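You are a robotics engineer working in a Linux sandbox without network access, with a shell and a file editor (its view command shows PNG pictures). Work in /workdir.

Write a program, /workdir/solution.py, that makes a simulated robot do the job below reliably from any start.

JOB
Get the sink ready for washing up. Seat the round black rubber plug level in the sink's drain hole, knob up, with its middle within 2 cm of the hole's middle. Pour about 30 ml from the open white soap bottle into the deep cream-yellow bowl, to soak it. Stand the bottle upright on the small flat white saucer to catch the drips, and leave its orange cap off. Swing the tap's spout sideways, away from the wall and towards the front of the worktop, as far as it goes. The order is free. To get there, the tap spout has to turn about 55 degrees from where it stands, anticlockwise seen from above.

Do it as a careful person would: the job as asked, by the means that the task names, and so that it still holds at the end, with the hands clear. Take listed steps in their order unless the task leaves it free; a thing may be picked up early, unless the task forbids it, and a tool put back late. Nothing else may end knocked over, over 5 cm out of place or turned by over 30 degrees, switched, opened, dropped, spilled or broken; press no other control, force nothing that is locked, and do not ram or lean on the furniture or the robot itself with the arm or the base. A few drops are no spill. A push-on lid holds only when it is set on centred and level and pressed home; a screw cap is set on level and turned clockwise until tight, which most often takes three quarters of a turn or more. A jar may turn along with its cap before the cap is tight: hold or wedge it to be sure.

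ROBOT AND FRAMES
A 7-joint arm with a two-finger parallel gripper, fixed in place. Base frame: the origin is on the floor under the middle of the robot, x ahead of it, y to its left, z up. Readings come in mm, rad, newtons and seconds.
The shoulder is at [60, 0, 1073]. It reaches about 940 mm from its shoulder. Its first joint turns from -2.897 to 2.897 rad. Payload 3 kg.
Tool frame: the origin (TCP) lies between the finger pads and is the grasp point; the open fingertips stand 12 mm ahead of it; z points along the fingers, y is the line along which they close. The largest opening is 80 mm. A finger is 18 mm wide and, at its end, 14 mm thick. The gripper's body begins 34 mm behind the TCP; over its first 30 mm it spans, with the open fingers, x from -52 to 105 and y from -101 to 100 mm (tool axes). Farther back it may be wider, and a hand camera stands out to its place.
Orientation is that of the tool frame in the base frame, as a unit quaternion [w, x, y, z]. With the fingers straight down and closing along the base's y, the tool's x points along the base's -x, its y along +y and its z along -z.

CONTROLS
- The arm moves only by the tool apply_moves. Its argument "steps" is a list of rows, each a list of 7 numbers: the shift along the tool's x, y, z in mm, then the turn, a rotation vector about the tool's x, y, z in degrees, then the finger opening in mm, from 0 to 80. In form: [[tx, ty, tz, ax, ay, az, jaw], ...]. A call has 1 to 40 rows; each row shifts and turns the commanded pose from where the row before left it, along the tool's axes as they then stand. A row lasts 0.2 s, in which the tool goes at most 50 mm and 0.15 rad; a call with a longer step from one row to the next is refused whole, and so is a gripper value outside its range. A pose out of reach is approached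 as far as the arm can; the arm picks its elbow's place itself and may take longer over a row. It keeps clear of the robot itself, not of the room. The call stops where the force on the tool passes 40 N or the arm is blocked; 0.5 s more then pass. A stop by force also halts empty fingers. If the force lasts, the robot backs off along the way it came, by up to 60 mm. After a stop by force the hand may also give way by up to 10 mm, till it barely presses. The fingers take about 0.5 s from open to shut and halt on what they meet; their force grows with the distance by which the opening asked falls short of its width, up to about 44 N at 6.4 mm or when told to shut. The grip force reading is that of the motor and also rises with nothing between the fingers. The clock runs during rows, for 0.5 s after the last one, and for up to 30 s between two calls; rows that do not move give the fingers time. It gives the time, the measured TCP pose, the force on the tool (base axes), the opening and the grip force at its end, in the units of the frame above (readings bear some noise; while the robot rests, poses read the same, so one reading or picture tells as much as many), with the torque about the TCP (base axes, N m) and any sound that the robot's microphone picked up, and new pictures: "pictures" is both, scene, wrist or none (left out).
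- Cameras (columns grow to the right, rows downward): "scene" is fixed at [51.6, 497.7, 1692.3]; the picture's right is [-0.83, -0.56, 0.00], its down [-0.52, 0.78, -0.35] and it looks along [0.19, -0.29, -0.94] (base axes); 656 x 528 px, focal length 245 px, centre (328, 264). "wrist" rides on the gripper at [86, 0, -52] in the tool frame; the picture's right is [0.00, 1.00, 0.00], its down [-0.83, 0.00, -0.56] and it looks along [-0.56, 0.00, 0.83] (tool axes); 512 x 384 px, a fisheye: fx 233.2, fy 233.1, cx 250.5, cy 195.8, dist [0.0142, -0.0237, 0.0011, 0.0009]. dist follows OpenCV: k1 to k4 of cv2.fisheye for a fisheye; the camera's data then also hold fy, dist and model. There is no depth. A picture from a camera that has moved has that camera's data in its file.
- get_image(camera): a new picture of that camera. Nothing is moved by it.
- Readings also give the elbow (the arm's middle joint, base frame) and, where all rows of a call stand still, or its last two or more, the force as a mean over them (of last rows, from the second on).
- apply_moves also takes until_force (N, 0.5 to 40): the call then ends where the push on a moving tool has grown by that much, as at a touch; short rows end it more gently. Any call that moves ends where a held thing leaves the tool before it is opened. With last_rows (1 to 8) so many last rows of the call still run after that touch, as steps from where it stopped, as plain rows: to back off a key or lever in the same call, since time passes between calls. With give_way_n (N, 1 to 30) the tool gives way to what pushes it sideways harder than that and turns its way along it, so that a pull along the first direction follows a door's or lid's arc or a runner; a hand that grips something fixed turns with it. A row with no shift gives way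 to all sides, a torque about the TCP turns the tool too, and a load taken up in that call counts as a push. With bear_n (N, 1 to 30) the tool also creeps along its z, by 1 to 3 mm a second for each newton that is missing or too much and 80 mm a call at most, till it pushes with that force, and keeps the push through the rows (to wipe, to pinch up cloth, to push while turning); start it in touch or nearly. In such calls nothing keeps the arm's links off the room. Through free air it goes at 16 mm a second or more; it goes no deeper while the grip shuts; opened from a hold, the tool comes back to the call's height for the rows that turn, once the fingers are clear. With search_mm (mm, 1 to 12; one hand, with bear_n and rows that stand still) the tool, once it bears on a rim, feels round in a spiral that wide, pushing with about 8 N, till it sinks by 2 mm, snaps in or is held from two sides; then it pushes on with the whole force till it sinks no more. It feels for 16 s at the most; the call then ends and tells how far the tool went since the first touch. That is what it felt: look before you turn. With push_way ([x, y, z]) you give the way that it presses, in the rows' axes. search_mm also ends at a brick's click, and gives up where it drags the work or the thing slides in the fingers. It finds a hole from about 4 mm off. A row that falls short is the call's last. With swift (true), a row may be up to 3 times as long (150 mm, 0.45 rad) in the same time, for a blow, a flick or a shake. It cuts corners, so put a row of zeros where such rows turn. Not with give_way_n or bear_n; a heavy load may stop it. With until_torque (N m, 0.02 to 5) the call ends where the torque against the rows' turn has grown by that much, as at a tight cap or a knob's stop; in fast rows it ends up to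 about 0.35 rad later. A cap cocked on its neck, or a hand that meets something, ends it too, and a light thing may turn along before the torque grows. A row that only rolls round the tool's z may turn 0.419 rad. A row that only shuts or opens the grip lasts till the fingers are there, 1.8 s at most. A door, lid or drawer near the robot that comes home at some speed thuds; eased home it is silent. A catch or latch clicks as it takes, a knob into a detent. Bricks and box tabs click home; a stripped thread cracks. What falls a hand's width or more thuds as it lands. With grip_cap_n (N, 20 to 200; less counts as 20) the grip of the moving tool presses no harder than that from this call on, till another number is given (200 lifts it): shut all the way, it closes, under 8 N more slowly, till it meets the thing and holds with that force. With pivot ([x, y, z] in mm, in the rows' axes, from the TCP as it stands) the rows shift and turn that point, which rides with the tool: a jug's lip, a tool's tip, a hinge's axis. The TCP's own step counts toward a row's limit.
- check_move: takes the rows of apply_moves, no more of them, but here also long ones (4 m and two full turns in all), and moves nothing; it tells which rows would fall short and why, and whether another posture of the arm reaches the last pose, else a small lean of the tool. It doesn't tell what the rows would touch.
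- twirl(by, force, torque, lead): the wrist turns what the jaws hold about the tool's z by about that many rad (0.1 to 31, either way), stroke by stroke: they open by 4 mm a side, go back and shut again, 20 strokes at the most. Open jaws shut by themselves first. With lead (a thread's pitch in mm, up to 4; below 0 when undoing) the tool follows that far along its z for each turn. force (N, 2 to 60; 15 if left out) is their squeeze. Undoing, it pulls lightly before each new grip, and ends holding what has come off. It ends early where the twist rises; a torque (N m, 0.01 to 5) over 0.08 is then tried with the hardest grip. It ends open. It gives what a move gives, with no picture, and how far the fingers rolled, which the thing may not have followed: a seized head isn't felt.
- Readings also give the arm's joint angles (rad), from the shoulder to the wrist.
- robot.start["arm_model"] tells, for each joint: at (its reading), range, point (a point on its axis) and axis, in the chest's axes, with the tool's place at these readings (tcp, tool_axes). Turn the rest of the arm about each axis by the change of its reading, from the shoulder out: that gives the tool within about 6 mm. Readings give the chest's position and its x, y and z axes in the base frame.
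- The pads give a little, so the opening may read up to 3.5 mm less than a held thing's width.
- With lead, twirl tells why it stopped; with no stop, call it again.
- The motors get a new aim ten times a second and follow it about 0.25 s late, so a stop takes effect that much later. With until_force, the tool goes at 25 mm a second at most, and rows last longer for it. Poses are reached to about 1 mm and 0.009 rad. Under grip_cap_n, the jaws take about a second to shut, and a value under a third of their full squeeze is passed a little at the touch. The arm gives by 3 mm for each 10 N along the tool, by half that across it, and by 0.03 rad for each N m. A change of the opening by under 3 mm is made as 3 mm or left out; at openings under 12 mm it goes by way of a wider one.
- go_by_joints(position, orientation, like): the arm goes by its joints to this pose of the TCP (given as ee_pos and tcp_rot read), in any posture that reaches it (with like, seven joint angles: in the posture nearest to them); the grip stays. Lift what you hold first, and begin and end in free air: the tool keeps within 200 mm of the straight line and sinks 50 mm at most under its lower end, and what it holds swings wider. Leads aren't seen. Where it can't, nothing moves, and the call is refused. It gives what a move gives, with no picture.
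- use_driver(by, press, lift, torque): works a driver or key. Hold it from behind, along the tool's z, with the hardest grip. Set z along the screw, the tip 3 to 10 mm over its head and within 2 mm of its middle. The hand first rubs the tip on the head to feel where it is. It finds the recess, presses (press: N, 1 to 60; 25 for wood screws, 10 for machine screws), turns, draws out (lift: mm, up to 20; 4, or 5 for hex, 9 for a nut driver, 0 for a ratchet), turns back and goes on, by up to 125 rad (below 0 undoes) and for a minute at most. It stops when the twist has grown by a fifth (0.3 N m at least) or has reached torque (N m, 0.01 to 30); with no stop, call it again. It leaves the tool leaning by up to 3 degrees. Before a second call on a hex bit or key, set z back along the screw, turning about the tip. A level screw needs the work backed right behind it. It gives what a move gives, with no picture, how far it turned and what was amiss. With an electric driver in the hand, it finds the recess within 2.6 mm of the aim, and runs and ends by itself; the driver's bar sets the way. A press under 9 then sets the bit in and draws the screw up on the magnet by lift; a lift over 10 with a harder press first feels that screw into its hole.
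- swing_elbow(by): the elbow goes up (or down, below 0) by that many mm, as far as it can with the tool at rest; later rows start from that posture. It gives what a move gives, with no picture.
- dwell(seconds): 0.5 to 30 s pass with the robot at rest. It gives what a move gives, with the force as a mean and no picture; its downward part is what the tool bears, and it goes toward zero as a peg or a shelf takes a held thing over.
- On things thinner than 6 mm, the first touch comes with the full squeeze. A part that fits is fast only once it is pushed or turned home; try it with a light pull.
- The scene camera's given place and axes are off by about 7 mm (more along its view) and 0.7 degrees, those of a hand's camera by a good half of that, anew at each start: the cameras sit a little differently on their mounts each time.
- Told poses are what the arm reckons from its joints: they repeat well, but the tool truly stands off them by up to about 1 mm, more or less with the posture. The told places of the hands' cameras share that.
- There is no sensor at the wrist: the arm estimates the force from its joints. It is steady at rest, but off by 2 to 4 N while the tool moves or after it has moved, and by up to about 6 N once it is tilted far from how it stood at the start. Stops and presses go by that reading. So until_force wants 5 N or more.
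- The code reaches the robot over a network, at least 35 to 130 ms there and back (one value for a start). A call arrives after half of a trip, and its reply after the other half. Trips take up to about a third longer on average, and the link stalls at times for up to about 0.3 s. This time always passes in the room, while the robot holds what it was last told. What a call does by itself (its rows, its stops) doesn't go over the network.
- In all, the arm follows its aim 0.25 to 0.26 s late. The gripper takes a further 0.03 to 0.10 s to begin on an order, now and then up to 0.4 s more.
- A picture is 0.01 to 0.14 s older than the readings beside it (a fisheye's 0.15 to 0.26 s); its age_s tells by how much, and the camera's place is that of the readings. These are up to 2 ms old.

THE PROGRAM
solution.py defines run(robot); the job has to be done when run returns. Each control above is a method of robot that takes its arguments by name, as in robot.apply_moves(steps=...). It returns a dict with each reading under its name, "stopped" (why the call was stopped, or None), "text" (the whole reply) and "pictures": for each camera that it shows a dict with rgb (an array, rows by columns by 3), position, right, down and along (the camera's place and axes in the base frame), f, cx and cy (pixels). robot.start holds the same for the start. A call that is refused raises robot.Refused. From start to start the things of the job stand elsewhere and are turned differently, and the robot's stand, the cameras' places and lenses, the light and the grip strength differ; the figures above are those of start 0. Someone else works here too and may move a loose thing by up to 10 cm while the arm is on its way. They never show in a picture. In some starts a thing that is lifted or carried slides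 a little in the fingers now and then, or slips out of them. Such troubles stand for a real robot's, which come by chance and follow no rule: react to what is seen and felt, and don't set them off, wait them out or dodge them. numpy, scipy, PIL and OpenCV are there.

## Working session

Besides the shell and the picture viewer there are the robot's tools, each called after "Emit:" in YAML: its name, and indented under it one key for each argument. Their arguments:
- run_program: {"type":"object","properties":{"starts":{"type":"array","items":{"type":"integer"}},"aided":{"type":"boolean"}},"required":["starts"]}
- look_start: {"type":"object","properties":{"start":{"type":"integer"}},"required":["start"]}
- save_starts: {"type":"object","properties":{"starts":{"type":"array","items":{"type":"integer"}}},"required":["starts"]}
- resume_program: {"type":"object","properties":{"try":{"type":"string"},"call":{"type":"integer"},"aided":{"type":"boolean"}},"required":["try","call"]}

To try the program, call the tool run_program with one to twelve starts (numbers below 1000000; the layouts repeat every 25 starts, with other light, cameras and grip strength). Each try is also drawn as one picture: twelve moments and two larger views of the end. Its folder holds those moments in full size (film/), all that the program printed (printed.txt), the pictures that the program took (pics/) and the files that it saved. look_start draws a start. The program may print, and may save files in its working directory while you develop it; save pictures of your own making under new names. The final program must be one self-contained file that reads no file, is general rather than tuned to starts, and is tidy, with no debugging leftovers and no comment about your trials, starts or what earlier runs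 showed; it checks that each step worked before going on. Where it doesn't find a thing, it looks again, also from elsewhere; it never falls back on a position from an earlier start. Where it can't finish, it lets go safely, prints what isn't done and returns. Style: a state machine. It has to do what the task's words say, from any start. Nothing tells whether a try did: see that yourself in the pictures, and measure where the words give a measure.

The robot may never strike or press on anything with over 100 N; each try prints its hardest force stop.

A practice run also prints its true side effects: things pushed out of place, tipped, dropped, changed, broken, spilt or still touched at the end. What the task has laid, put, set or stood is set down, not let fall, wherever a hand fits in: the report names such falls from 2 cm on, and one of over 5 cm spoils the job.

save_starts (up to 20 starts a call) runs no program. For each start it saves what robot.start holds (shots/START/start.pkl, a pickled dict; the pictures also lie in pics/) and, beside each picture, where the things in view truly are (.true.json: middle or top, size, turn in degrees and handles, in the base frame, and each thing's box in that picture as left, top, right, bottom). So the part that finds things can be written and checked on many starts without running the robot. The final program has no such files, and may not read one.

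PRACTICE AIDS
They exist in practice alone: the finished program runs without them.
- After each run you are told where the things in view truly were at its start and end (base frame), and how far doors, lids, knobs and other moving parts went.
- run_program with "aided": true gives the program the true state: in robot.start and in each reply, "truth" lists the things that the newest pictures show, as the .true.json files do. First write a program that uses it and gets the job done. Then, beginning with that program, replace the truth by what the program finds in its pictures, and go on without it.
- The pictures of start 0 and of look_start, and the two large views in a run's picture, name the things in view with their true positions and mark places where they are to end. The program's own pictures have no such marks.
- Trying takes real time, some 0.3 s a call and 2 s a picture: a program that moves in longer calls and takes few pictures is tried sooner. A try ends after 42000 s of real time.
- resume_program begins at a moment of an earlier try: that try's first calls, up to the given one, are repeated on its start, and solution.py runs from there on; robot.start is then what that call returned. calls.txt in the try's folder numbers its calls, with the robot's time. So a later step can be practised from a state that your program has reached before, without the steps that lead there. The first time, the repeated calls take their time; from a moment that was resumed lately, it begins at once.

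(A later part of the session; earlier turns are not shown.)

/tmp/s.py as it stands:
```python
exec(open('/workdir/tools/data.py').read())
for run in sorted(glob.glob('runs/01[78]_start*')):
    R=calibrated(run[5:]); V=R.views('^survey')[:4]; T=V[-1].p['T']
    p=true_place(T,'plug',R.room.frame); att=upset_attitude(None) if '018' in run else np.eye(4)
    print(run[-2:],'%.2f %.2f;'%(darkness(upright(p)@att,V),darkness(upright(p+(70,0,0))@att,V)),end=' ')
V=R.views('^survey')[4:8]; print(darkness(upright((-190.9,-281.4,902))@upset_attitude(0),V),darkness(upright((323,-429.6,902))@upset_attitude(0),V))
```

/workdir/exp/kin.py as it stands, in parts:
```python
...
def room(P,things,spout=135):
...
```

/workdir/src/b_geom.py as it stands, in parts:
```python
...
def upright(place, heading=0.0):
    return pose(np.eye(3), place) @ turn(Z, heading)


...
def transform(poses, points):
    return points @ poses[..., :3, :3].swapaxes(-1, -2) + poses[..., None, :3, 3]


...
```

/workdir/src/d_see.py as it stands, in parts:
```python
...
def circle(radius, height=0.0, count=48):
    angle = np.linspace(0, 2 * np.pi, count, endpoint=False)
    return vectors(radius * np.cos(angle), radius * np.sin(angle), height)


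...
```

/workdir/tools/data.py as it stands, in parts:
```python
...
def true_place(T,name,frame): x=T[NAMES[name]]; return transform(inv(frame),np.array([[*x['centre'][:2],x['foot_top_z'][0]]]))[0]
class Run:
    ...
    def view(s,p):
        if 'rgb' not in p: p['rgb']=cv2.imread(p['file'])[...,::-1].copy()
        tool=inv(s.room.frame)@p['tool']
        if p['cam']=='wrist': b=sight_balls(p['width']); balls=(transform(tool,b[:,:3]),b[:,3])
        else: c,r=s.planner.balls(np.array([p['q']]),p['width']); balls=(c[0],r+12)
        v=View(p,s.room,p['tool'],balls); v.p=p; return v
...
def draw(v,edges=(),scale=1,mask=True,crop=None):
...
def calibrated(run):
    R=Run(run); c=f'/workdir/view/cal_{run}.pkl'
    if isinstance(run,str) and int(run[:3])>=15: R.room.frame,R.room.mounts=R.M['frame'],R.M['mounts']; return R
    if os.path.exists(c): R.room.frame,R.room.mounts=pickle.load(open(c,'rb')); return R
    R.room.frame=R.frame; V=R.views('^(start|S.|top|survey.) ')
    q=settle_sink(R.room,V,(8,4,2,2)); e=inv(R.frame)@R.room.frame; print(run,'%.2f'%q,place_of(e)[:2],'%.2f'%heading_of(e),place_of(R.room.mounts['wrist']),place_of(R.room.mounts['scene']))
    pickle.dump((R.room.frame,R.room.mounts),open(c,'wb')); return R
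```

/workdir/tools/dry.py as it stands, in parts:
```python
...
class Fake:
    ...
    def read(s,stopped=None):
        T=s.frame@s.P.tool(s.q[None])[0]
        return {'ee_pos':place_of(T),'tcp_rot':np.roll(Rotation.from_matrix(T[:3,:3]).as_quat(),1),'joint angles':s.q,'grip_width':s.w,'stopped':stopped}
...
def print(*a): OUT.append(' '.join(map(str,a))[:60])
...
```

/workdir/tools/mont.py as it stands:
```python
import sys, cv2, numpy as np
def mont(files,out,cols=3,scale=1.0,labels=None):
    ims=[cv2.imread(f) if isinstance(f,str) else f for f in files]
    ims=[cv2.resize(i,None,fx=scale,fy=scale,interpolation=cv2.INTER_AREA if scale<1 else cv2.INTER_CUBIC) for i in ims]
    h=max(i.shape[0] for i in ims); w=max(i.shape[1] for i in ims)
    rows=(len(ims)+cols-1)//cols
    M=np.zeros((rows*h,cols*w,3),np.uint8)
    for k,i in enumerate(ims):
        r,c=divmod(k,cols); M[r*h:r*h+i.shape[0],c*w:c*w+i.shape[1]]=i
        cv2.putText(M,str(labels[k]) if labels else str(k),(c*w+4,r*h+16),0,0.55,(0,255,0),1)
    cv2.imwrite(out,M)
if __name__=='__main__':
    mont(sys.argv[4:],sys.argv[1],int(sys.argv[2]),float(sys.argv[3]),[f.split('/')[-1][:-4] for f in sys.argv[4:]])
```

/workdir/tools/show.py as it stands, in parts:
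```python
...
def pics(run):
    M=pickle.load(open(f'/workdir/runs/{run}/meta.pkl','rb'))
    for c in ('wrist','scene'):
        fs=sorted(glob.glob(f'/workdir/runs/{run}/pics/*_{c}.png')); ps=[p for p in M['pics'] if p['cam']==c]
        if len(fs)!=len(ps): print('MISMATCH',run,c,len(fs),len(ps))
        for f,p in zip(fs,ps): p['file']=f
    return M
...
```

```bash
cd /workdir && cat src/a_head.py src/b_geom.py src/e_arm.py && cat tools/data.py && cat /tmp/v2.py; ls runs | tail -30
```

```text
"""Gets the sink ready for washing up: soap into the bowl, bottle onto the saucer, plug in, spout round.

All places are in the sink's frame, which is found in the pictures: its origin lies on the floor under the
drain, x points to the wall, y away from the drainer and z up. Lengths are in mm and poses are 4 x 4 matrices.
The pose of a loose thing is that of the middle of its foot; a grip is the tool's pose in the thing's frame.
"""
from collections import namedtuple
from contextlib import suppress

import cv2
import numpy as np
from numpy.linalg import inv, norm
from scipy.optimize import least_squares
from scipy.spatial.transform import Rotation

X, Y, Z = np.eye(3)

# The kitchen.
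WORKTOP, PLATE, BASIN_FLOOR, PLUG_SEAT = 900.0, 902.0, 749.0, 763.0
FRONT, WALL = -250.0, 355.0
PLATE_X, PLATE_Y = (-202.0, 229.5), (-592.6, 205.8)
TAP = np.array([175.0, -176.0, 0.0])
SPOUT = [((0, 0, 1104.5), (167, 0, 1114), 10.9), ((168, 0, 1098), (191, 0, 992), 7.8)]  # At heading 0 from the tap.
SPOUT_BACK, SPOUT_FRONT = 105.0, 190.0
LEVER = [((175, -176, 930), (130, -215, 988), 22), ((130, -215, 998), (88, -251, 1003), 10),
         ((88, -251, 1003), (60, -274, 975), 10)]
CUPBOARDS = [((-25, -520, 1510), (400, 440, 2000)), ((-150, -1700, 1500), (400, -1000, 2000))]
KETTLE = ((221.0, -865.0, WORKTOP), 105, 250)
POST = np.array([(-162.0, 160.0, 740.0), (-162.0, 160.0, 1800.0)])  # On the robot's table, in the base frame.

# The loose things, as stacks of (radius, height).
OUTLINES = {'bottle': [(30, 128), (20, 188)], 'bowl': [(70, 59)], 'saucer': [(62, 10)],
            'plug': [(32, 9), (11, 27)], 'cap': [(19, 16)]}
MOUTH_HEIGHT, MOUTH_RADIUS = 188.0, 14.0
SAUCER_FLOOR = 8.0
KNOB_HEIGHT = 24.0
UPSET_HEIGHT = 26.0  # Of the middle of the plug's disc, when the plug lies on its knob.


class Setback(Exception):
    """A step did not go as planned."""


# ---------------------------------------------------------------------------------------------- geometry

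def pose(rotation, position):
    """Poses from rotation matrices and positions."""
    rotation, position = np.asarray(rotation, float), np.asarray(position, float)
    result = np.tile(np.eye(4), np.broadcast_shapes(rotation.shape[:-2], position.shape[:-1]) + (1, 1))
    result[..., :3, :3], result[..., :3, 3] = rotation, position
    return result


def vectors(x, y, z):
    return np.stack(np.broadcast_arrays(x, y, z), -1).astype(float)


def shift(x=0.0, y=0.0, z=0.0):
    return pose(np.eye(3), vectors(x, y, z))


def rotation_by(rotvec):
    rotvec = np.asarray(rotvec, float)
    return Rotation.from_rotvec(rotvec.reshape(-1, 3)).as_matrix().reshape(rotvec.shape + (3,))


def rotvec_of(poses):
    return Rotation.from_matrix(poses[..., :3, :3].reshape(-1, 3, 3)).as_rotvec().reshape(poses.shape[:-2] + (3,))


def turn(axis, degrees):
    return pose(rotation_by(np.multiply.outer(np.radians(degrees), axis)), np.zeros(3))


def lean(tilt, roll=0.0):
    """The fingers lean from straight down towards x; the camera trails at roll 0 and leads at roll 180."""
    return turn(Y, 180 - np.asarray(tilt)) @ turn(Z, roll)


def upright(place, heading=0.0):
    return pose(np.eye(3), place) @ turn(Z, heading)


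def place_of(poses):
    return poses[..., :3, 3]


def heading_of(one):
    return np.degrees(np.arctan2(one[1, 0], one[0, 0]))


def tilt_of(one):
    return np.degrees(np.arccos(np.clip(one[2, 2], -1, 1)))


def transform(poses, points):
    return points @ poses[..., :3, :3].swapaxes(-1, -2) + poses[..., None, :3, 3]


def combinations(*choices):
    return [grid.ravel() for grid in np.meshgrid(*choices, indexing='ij')]


def stack(keys):
    """Routes [..., key, 4, 4] from a list of their key poses."""
    return np.stack(np.broadcast_arrays(*keys), -3)


def interpolate(keys, step, angle, carried=np.eye(4)):
    """Fills routes with poses so that a frame carried along goes at most step mm and angle degrees at a time."""
    filled = []
    for k in range(1, keys.shape[-3]):
        a, b = keys[..., k - 1, :, :], keys[..., k, :, :]
        way, rotvec = place_of(b) - place_of(a), rotvec_of(inv(a) @ b)
        swing = norm(np.cross(rotvec, place_of(carried)), axis=-1)
        count = np.maximum((norm(way, axis=-1) + swing) / step, np.degrees(norm(rotvec, axis=-1)) / angle)
        count = max(1, int(np.ceil(count.max())))
        filled += [pose(a[..., :3, :3] @ rotation_by(rotvec * part), place_of(a) + way * part) @ carried
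                   for part in np.arange(1, count + 1) / count]
    return stack(filled)


def rod_distance(points, a, b, radius):
    a, way = np.asarray(a, float), np.subtract(b, a)
    along = np.clip((points - a) @ way / (way @ way), 0, 1)
    return norm(points - a - along[..., None] * way, axis=-1) - radius


def outside(excess):
    """Signed distance to a box, from how far a point exceeds it in each direction."""
    return norm(np.maximum(excess, 0), axis=-1) + np.minimum(excess.max(-1), 0)


def drum_distance(points, foot, radius, height):
    off = points - foot
    return outside(np.stack([np.hypot(off[..., 0], off[..., 1]) - radius, off[..., 2] - height], -1))


# ---------------------------------------------------------------------------------------------- the arm

class Arm:
    """Drives the robot in the sink's frame and keeps its last reading."""

    def __init__(self, robot, room):
        self.robot, self.room, self.reading = robot, room, robot.start
        self.planner = Planner(robot.start, room)
        self.jaw = 80.0

    @property
    def tool(self):
        return inv(self.room.frame) @ tool_in(self.reading)

    @property
    def joints(self):
        return np.array(self.reading['joint angles'])

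    @property
    def width(self):
        return self.reading['grip_width']

    def run(self, path, **options):
        """Takes the tool through the poses of a path, one a row, and tells why it stopped, if it did."""
        steps = inv(np.concatenate([[self.tool], path[:-1]])) @ path
        rows = np.column_stack([place_of(steps), np.degrees(rotvec_of(steps)), np.full(len(path), self.jaw)])
        options = {option: value for option, value in options.items() if value}
        for first in range(0, len(rows), 40):
            self.reading = self.robot.apply_moves(steps=rows[first:first + 40].tolist(), **options)
            if self.reading['stopped']:
                return self.reading['stopped']
        return None

    def go(self, keys, step=40, angle=7, grip=np.eye(4), **options):
        """Takes the tool, or with a grip the thing that it holds, through key poses; slowly close to things."""
        path = stack([self.tool, *interpolate(stack([self.tool @ inv(grip), *keys]), step, angle, grip)])
        close = self.room.hand_gap(path, self.width) < 12
        path = np.concatenate([interpolate(path[k:k + 2], 8, 2.5) if close[k:k + 2].any() else path[k + 1:k + 2]
                               for k in range(len(path) - 1)])
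        stopped = self.run(path, **options)
        miss = inv(path[-1]) @ self.tool
        if stopped or norm(place_of(miss)) > 8 or norm(rotvec_of(miss)) > 0.06:
            raise Setback(stopped or 'the arm fell short')

    def feel(self, keys, force, step=2):
        """Creeps through key poses until the push has grown by force, and tells whether it has."""
        return bool(self.run(interpolate(stack([self.tool, *keys]), step, 7), until_force=force))

    def rest(self, seconds):
        self.reading = self.robot.dwell(seconds=seconds)

    def grip(self, jaw):
        if jaw != self.jaw:
            self.jaw = float(jaw)
            self.run(stack([self.tool] * 2))

    def look(self, camera='wrist', after=0.5):
        self.rest(after)
        return self.view(self.robot.get_image(camera=camera)['pictures'][camera])

    def view(self, picture):
        """The view that a picture gives with the arm where it is now."""
        if picture.get('model') == 'fisheye':
            balls = sight_balls(self.width)
            centres, radii = transform(self.tool, balls[:, :3]), balls[:, 3]
        else:
            centres, radii = self.planner.balls(self.joints[None], self.width)
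            centres, radii = centres[0], radii + 12
        return View(picture, self.room, tool_in(self.reading), (centres, radii))

    def travel(self, posture):
        """Takes the empty hand into the open, across by the joints, and in again to a posture."""
        self.withdraw()
        way, outside_posture = self.planner.way_out(posture, self.jaw)
        for least_spread in (0.0, 0.15, 0.3, 0.3):
            try:
                for q in self.planner.detour(self.joints, outside_posture, self.jaw, least_spread):
                    self.swing(q)
            except self.robot.Refused:
                continue
            if way.any():
                self.go(retreat(self.planner.tool(posture[None])[0], *way)[1::-1], 25)
            return
        raise Setback('no free way for the arm')

    def swing(self, q):
        goal = self.room.frame @ self.planner.tool(q[None])[0]
        orientation = np.roll(Rotation.from_matrix(goal[:3, :3]).as_quat(), 1)
        self.reading = self.robot.go_by_joints(position=place_of(goal).tolist(), orientation=orientation.tolist(),
                                               like=q.tolist())
        if self.reading['stopped']:
            raise Setback(self.reading['stopped'])

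    def reach(self, goals):
        """Takes the empty hand to the handiest of some poses, best first, and tells whether one was in reach."""
        q, which = self.planner.postures(goals, 25)
        if not len(q):
            return False
        cost = risk(self.planner.gaps(q, self.jaw), 16) + self.planner.effort(q - self.joints) + 0.2 * which
        if not np.isfinite(cost).any():
            return False
        self.travel(q[cost.argmin()])
        return True

    def withdraw(self, warily=False):
        """Takes the hand out into the open, if it isn't there; warily if it may be round something."""
        way = self.planner.way_out(self.joints, self.jaw, warily)[0]
        if way.any():
            self.go(retreat(self.tool, *way)[1:], 25, until_force=15 if warily else None)


def tool_in(reading):
    """The tool's pose in the base frame."""
    return pose(Rotation.from_quat(np.roll(reading['tcp_rot'], -1)).as_matrix(), reading['ee_pos'])


import sys,pickle,glob,re,time; sys.path.insert(0,'/workdir/tools')
from mont import mont; import show, common
for f in ('a_head','b_geom','c_plan','d_see','e_arm'): exec(compile(open(f'/workdir/src/{f}.py').read(),f,'exec'))
np.set_printoptions(precision=1,suppress=True,linewidth=200)
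NAMES={'bottle':'dish soap bottle','bowl':'yellow cereal bowl','saucer':'saucer','plug':'sink plug','cap':'lid'}
def true_frame(T): k=T['kitchen sink bowl']; return upright([*k['top'][:2],0],k['yaw']+180)
def true_place(T,name,frame): x=T[NAMES[name]]; return transform(inv(frame),np.array([[*x['centre'][:2],x['foot_top_z'][0]]]))[0]
class Run:
    def __init__(s,run):
        s.run=run; s.room=Room((0,0,0))
        if isinstance(run,int):
            d,T=common.load(run); s.start=d; s.pics=[dict(p,cam=c,tag='start',tool=tool_in(d),q=d['joint angles'],width=d['grip_width'],T=T) for c,p in d['pictures'].items()]
        elif run.startswith('008'):
            D=pickle.load(open(f'/workdir/runs/{run}/pics.pkl','rb')); s.start=common.load(int(run[9:]))[0]
            s.pics=[dict(p,tool=tool_in(dict(ee_pos=p['ee'],tcp_rot=p['rot'])),width=80) for p in D['pics']]
            T={}
            for p in s.pics: T.update(p['T'] if isinstance(p['T'],dict) else {x['name']:x for x in p['T']}); p['T']=dict(T)
        else:
            M=s.M=show.pics(run); s.start=M['start']; s.pics=[p for p in M['pics'] if 'file' in p]
        s.frame=true_frame(s.pics[-1]['T']) if s.pics[-1]['T'] else s.M['frame']; s.planner=Planner(s.start,s.room)
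        s.room.mast=pose(np.eye(3),[p for p in s.pics if p['cam']=='scene'][0]['position'])
    def view(s,p):
        if 'rgb' not in p: p['rgb']=cv2.imread(p['file'])[...,::-1].copy()
        tool=inv(s.room.frame)@p['tool']
        if p['cam']=='wrist': b=sight_balls(p['width']); balls=(transform(tool,b[:,:3]),b[:,3])
        else: c,r=s.planner.balls(np.array([p['q']]),p['width']); balls=(c[0],r+12)
        v=View(p,s.room,p['tool'],balls); v.p=p; return v
    def views(s,rx): return [s.view(p) for p in s.pics if re.search(rx,p['tag']+' '+p['cam'])]
def draw(v,edges=(),scale=1,mask=True,crop=None):
    im=v.lens['rgb'][...,::-1].copy()
    if mask: im=(im*(0.45+0.55*v.clear[...,None])).astype('u1')
    im=cv2.resize(im,None,fx=scale,fy=scale,interpolation=cv2.INTER_CUBIC); allp=[]
    for layer,pts in edges:
        for u in v.project(pts).reshape(-1,2):
            u=(u+.5)*scale-.5
            if np.abs(u).max()<9000: cv2.circle(im,(int(round(u[0])),int(round(u[1]))),1 if scale>1 else 0,{'warm':(255,0,0),'light':(0,255,0),'red':(0,0,255)}[layer],-1); allp.append(u)
    if crop:
        c=(np.min(allp,0)+np.max(allp,0))/2; im=cv2.getRectSubPix(im,(crop,crop),(float(round(c[0])),float(round(c[1]))))
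    return im
R8=[f'008_start{s}' for s in (0,3,5,7,9,10,13,15,17,18,19,21)]
R13=['010_start8']+[f'013_start{s}' for s in (4,6,11,13,20)]
import os
def calibrated(run):
    R=Run(run); c=f'/workdir/view/cal_{run}.pkl'
    if isinstance(run,str) and int(run[:3])>=15: R.room.frame,R.room.mounts=R.M['frame'],R.M['mounts']; return R
    if os.path.exists(c): R.room.frame,R.room.mounts=pickle.load(open(c,'rb')); return R
    R.room.frame=R.frame; V=R.views('^(start|S.|top|survey.) ')
    q=settle_sink(R.room,V,(8,4,2,2)); e=inv(R.frame)@R.room.frame; print(run,'%.2f'%q,place_of(e)[:2],'%.2f'%heading_of(e),place_of(R.room.mounts['wrist']),place_of(R.room.mounts['scene']))
    pickle.dump((R.room.frame,R.room.mounts),open(c,'wb')); return R
exec(open('/workdir/tools/data.py').read())
# plug statistics in the surveys
for run in sys.argv[1:]:
    try: R=calibrated(run)
    except Exception as e: print(run,e); continue
    S=[p for p in R.pics if p['tag']=='survey']; groups=[];cur=[]
    for p in S:
        cur.append(p)
        if p['cam']=='scene': groups.append(cur); cur=[]
    for g in (groups[0],groups[-1]):
        V=[R.view(p) for p in g]; T=g[-1]['T']
        if NAMES['plug'] not in T: continue
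        t=true_place(T,'plug',R.room.frame); pl,df=plug_in_drain(V)
        for v in V:
            for n,h in (('bottle',np.vstack([circle(17, MOUTH_HEIGHT), circle(19, 171), circle(30, 125), circle(30)])),('bowl',np.vstack([circle(68, 57), circle(35)]))):
                if NAMES[n] in T: v.hide(true_place(T,n,R.room.frame)+h)
        out=[]
        if t[2]>800:
            p,f=search_near('plug',V,t,6); out.append('TRUE %.2f dark %.2f'%(f,darkness(upright(p),V)))
        else:
            c=[]
            for upset,heading in [(False,None),(True,None),*((True,h) for h in HEADINGS[::2])]:
                a=upset_attitude(heading) if upset else np.eye(4); p,f=seek('plug',V,a); d=darkness(upright(p)@a,V)
                if norm(p[:2])>20: c.append((f,d,upset,p))
            c.sort(key=lambda x:-x[0]); out.append('false '+' '.join('%.2f/%.2f%s'%(f,d,'u'*u) for f,d,u,p in c[:2])); c=[x for x in c if x[1]>.3]; out.append('darkfalse '+' '.join('%.2f/%.2f%s %s'%(f,d,'u'*u,p.round()) for f,d,u,p in c[:1]))
        print(run,'drain(%s) %.2f tilt %.0f'%('empty' if t[2]>800 else 'PLUG',df,np.degrees(np.arccos(pl[2,2]))),*out,flush=True)
020_start34
020_start35
020_start37
020_start40
020_start42
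020_start44
021_start26
021_start29
021_start30
021_start33
021_start34
021_start35
021_start36
021_start38
021_start39
021_start41
021_start43
021_start44
022_start35
022_start36
022_start39
022_start45
022_start46
022_start47
022_start48
022_start49
022_start50
022_start51
022_start52
022_start53
```

```bash
cd /workdir; cat exp/dev.py; cat tools/b.sh
```

```text
# ======== development wrapper
import pickle, traceback, time as _time
NAMES={'bottle':'dish soap bottle','bowl':'yellow cereal bowl','saucer':'saucer','plug':'sink plug','cap':'lid'}
np.set_printoptions(precision=1,suppress=True,linewidth=220)
LOG=open('log.txt','w',buffering=1); _print=print
def log(*a): _print(*a,file=LOG)
def print(*a): log('PRINT',*a); _print(*[str(x)[:110] for x in a])
class Spy:
    def __init__(s,robot):
        s.robot=robot; s.start=robot.start; s.Refused=robot.Refused; s.T={}; s.pics=[]; s.tag='start'; s.job=None; s.n=0; s.calls=0; s.true=None; s.note(robot.start,'start')
    def K(s): return s.job.room.frame if s.job else np.eye(4)
    def note(s,r,what):
        for x in r.get('truth') or []: s.T[x['name']]=x
        if s.true is None and 'kitchen sink bowl' in s.T:
            k=s.T['kitchen sink bowl']; s.true=upright([*k['top'][:2],0],k['yaw']+180)
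        if 'ee_pos' in r: s.last=r
        r0=s.last; t=inv(s.K())@tool_in(r0)
        if what[:5] not in('dwell',) or r.get('stopped'): log(s.calls,s.tag,what,'t',r0['time'],'p',place_of(t),'z',(t[:3,2]*100).round().astype(int),'F',s.K()[:3,:3].T@r0['force'],'w',r0['grip_width'],r0['gripper_force'],('q %s'%np.degrees(r0['joint angles']).round().astype(int)) if what[:5]=='go_by' else '','pic%d'%s.n if r.get('pictures') else '','STOP '+r['stopped'] if r.get('stopped') else '')
        for c,p in (r.get('pictures') or {}).items():
            d={k:v for k,v in p.items() if k!='rgb'}; d.update(cam=c,n=s.n,tag=s.tag,tool=tool_in(r0),q=r0['joint angles'],width=r0['grip_width'],time=r0['time'],T=dict(s.T),seen=[x['name'] for x in r.get('truth') or []])
            if s.job: d.update(grip=s.job.grip,name=s.job.name,things={k:v.copy() for k,v in s.job.things.items()})
            s.pics.append(d)
        if r.get('pictures'): s.n+=1
    def __getattr__(s,name):
        def call(**kw):
            try: r=getattr(s.robot,name)(**kw)
            except s.Refused as e: log('REFUSED',name,e); raise
            s.calls+=1; s.note(r,name[:5]+str(len(kw.get('steps',[])))); return r
        return call
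    def place(s,name):
        if NAMES.get(name) not in s.T: return None
        x=s.T[NAMES[name]]; return transform(inv(s.K()),np.array([[*x['centre'][:2],x['foot_top_z'][0]]]))[0]
SPY=None
def wrap_state(name):
    f=getattr(Job,name)
    def g(self):
        SPY.tag=name; log('STATE',name,self.goal,*([{k:v.round().astype(int).tolist() for k,v in self.things.items()},self.room.spout] if name=='plan_grasp' else [])); t=_time.process_time()
        try: return f(self)
        finally:
            log('CPU',name,round(_time.process_time()-t,1))
            if name=='plan_grasp' and self.plan: log('PLAN',[k for k,v in globals().items() if v is self.plan.hold][0],self.plan.heading,round(self.plan.cost,1),self.plan.grip[:3,2],'roll',self.plan.grip[1,1].round())
            if name in('survey','find_sink') and SPY.true is not None: e=inv(SPY.true)@self.room.frame; log('FRAME err',place_of(e),round(heading_of(e),2),place_of(self.room.mounts['wrist']))
    g.__name__=name; setattr(Job,name,g)
for _n in 'find_sink survey choose plan_grasp close_in grasp move_clear pour stand_bottle follow_saucer seat_plug swing_spout recover'.split(): wrap_state(_n)
def wrap_fn(name,fmt):
    f=globals()[name]
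    def g(*a,**k):
        r=f(*a,**k); log('  ',name,*fmt(r,*a)); return r
    globals()[name]=g
wrap_fn('search',lambda r,name,views,*a:(name,len(views),r[0],'%.2f'%r[1],'true',SPY.place(name.split()[-1])))
wrap_fn('held_grip',lambda r,name,view,grip,spans:(name,place_of(grip@inv(r[0])),'piv %.1f'%np.degrees(rotvec_of(grip@inv(r[0]))[1]),'%.2f'%r[1]))
wrap_fn('plug_in_drain',lambda r,v:(place_of(r[0]),'tilt %.1f/%.2f'%(np.degrees(np.arccos(min(1,r[0][2,2]))),r[1]),'true',SPY.place('plug'),SPY.T.get('sink plug',{}).get('tilt')))
wrap_fn('spout_heading',lambda r,v:(r[0],'%.2f'%r[1]))
wrap_fn('soap_in_bowl',lambda r,v,b:('%.1f'%r,b))
wrap_fn('neck_warmth',lambda r,v,b,s:('%.2f'%r,'tilt %.1f'%np.degrees(np.arccos(b[2,2]))))
wrap_fn('settle_sink',lambda r,*a:('%.2f'%r,))
wrap_fn('sink_guess',lambda r,*a:('%.2f'%r[1],))
_lower=Job.lower
def lower(self,over):
    h=_lower(self,over); log('TOUCH',self.name,round(h,1),'true',SPY.place(self.name)); after_lower(self); return h
Job.lower=lower
def after_lower(job): pass
def before(job): pass
def after(job): pass
def run(robot):
    global SPY
    SPY=Spy(robot); job=None
    try:
        job=SPY.job=Job(SPY); before(job); job.run(); after(job)
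    except Exception: log(traceback.format_exc()); _print(traceback.format_exc()[-400:])
    pickle.dump(dict(pics=SPY.pics,frame=job.room.frame,mounts=job.room.mounts,start={k:v for k,v in robot.start.items() if k!='pictures'}),open('meta.pkl','wb'))
#!/bin/sh
cd /workdir; python - "$@" <<'P'
import sys
parts=[open('src/%s.py'%f).read().strip('\n') for f in ('a_head','b_geom','c_plan','d_see','e_arm','f_job')]+[open(f).read().strip('\n') for f in sys.argv[1:]]
open('solution.py','w').write('\n\n\n'.join(parts)+'\n')
P
python -m py_compile solution.py
```

```bash
cd /workdir && export OMP_NUM_THREADS=1 OPENBLAS_NUM_THREADS=1 && cat > /tmp/w1.py <<'E'
exec(open('/workdir/tools/data.py').read())
ims=[]
for run in sys.argv[1:]:
    R=calibrated(run)
    P=[p for p in R.pics if p['tag']=='seat_plug']
    k=[i for i,p in enumerate(R.pics) if p['tag']=='seat_plug']
    # first seat attempt
    j=k[0]
    while j+1 in k: j+=1
    for p in [R.pics[j-1],R.pics[j]]+[p for p in R.pics[j+1:j+4] if p['cam']=='wrist']:
        v=R.view(p); t=true_place(p['T'],'plug',R.room.frame)
        e=[('light',transform(upright(t),circle(60,count=4)))]
        ims.append(cv2.resize(draw(v,e,scale=3,mask=False,crop=420 if p['tag']=='seat_plug' else 160),(300,300)))
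        print(run,p['tag'],p['n'],t)
    while len(ims)%5: ims.append(np.zeros((300,300,3),'u1'))
cv2.imwrite('/workdir/view/a.png',np.vstack([np.hstack(ims[i:i+5]) for i in range(0,len(ims),5)]))
E
python /tmp/w1.py 022_start35 021_start35 022_start36 022_start45 020_start34
```

```text
022_start35 seat_plug 59 [  0.5   2.2 763. ]
022_start35 seat_plug 60 [  0.5   2.2 763. ]
022_start35 survey 61 [  0.5   2.2 763. ]
022_start35 survey 62 [  0.5   2.2 763. ]
022_start35 survey 63 [  0.5   2.2 763. ]Traceback (most recent call last):
  File "/tmp/w1.py", line 8, in <module>
    j=k[0]
      ~^^^
IndexError: list index out of range
```

View /workdir/view/a.png

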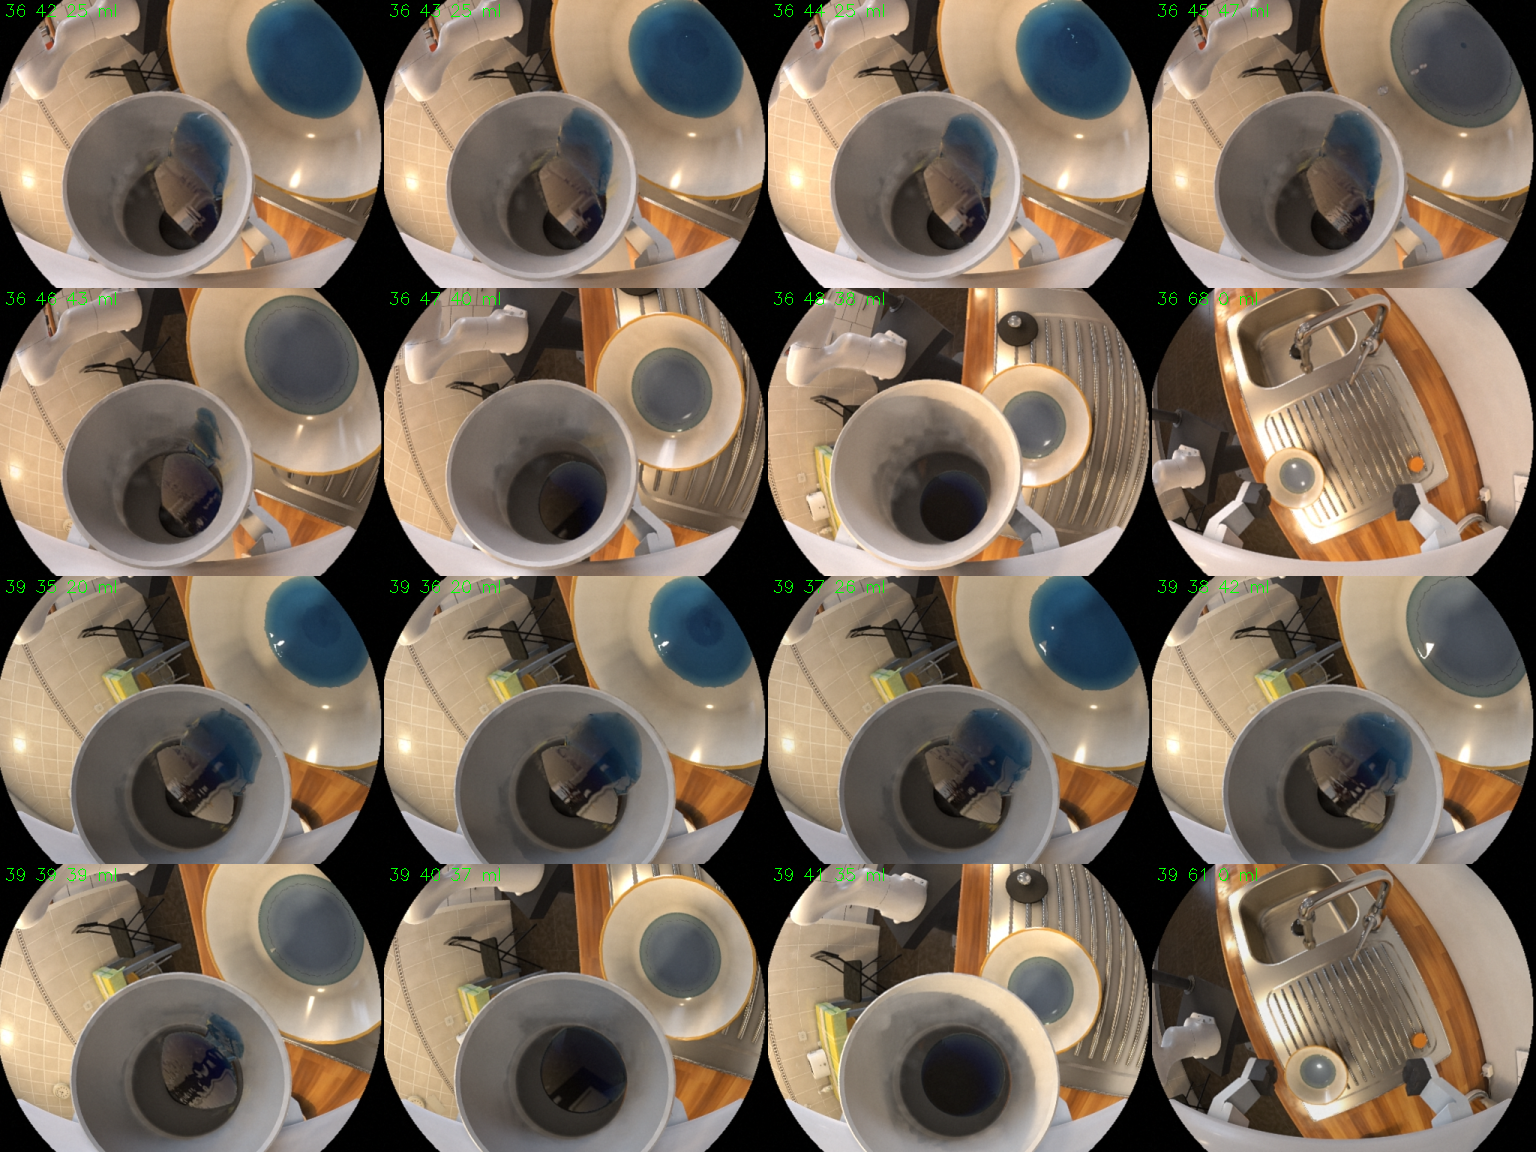

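```bash
cd /workdir && export OMP_NUM_THREADS=1 OPENBLAS_NUM_THREADS=1 && python /tmp/w1.py 022_start35 022_start36 022_start45 020_start34
```

```text
022_start35 seat_plug 59 [  0.5   2.2 763. ]
022_start35 seat_plug 60 [  0.5   2.2 763. ]
022_start35 survey 61 [  0.5   2.2 763. ]
022_start35 survey 62 [  0.5   2.2 763. ]
022_start35 survey 63 [  0.5   2.2 763. ]
022_start36 seat_plug 64 [  0.    0.5 763. ]
022_start36 seat_plug 65 [  0.    0.5 763. ]
022_start36 survey 66 [  0.    0.5 763. ]
022_start36 survey 67 [  0.    0.5 763. ]
022_start36 survey 68 [  0.    0.5 763. ]
022_start45 seat_plug 73 [ -0.6  -0.3 762. ]
022_start45 seat_plug 74 [ -0.6  -0.3 762. ]
022_start45 survey 75 [ -0.6  -0.3 762. ]
022_start45 survey 76 [ -0.6  -0.3 762. ]
022_start45 survey 77 [ -0.6  -0.3 762. ]
020_start34 seat_plug 61 [-11.3  -3.6 747. ]
020_start34 seat_plug 62 [-11.3  -3.6 747. ]
020_start34 survey 63 [-11.3  -3.6 747. ]
020_start34 survey 64 [-11.3  -3.6 747. ]
020_start34 survey 65 [-11.3  -3.6 747. ]
```

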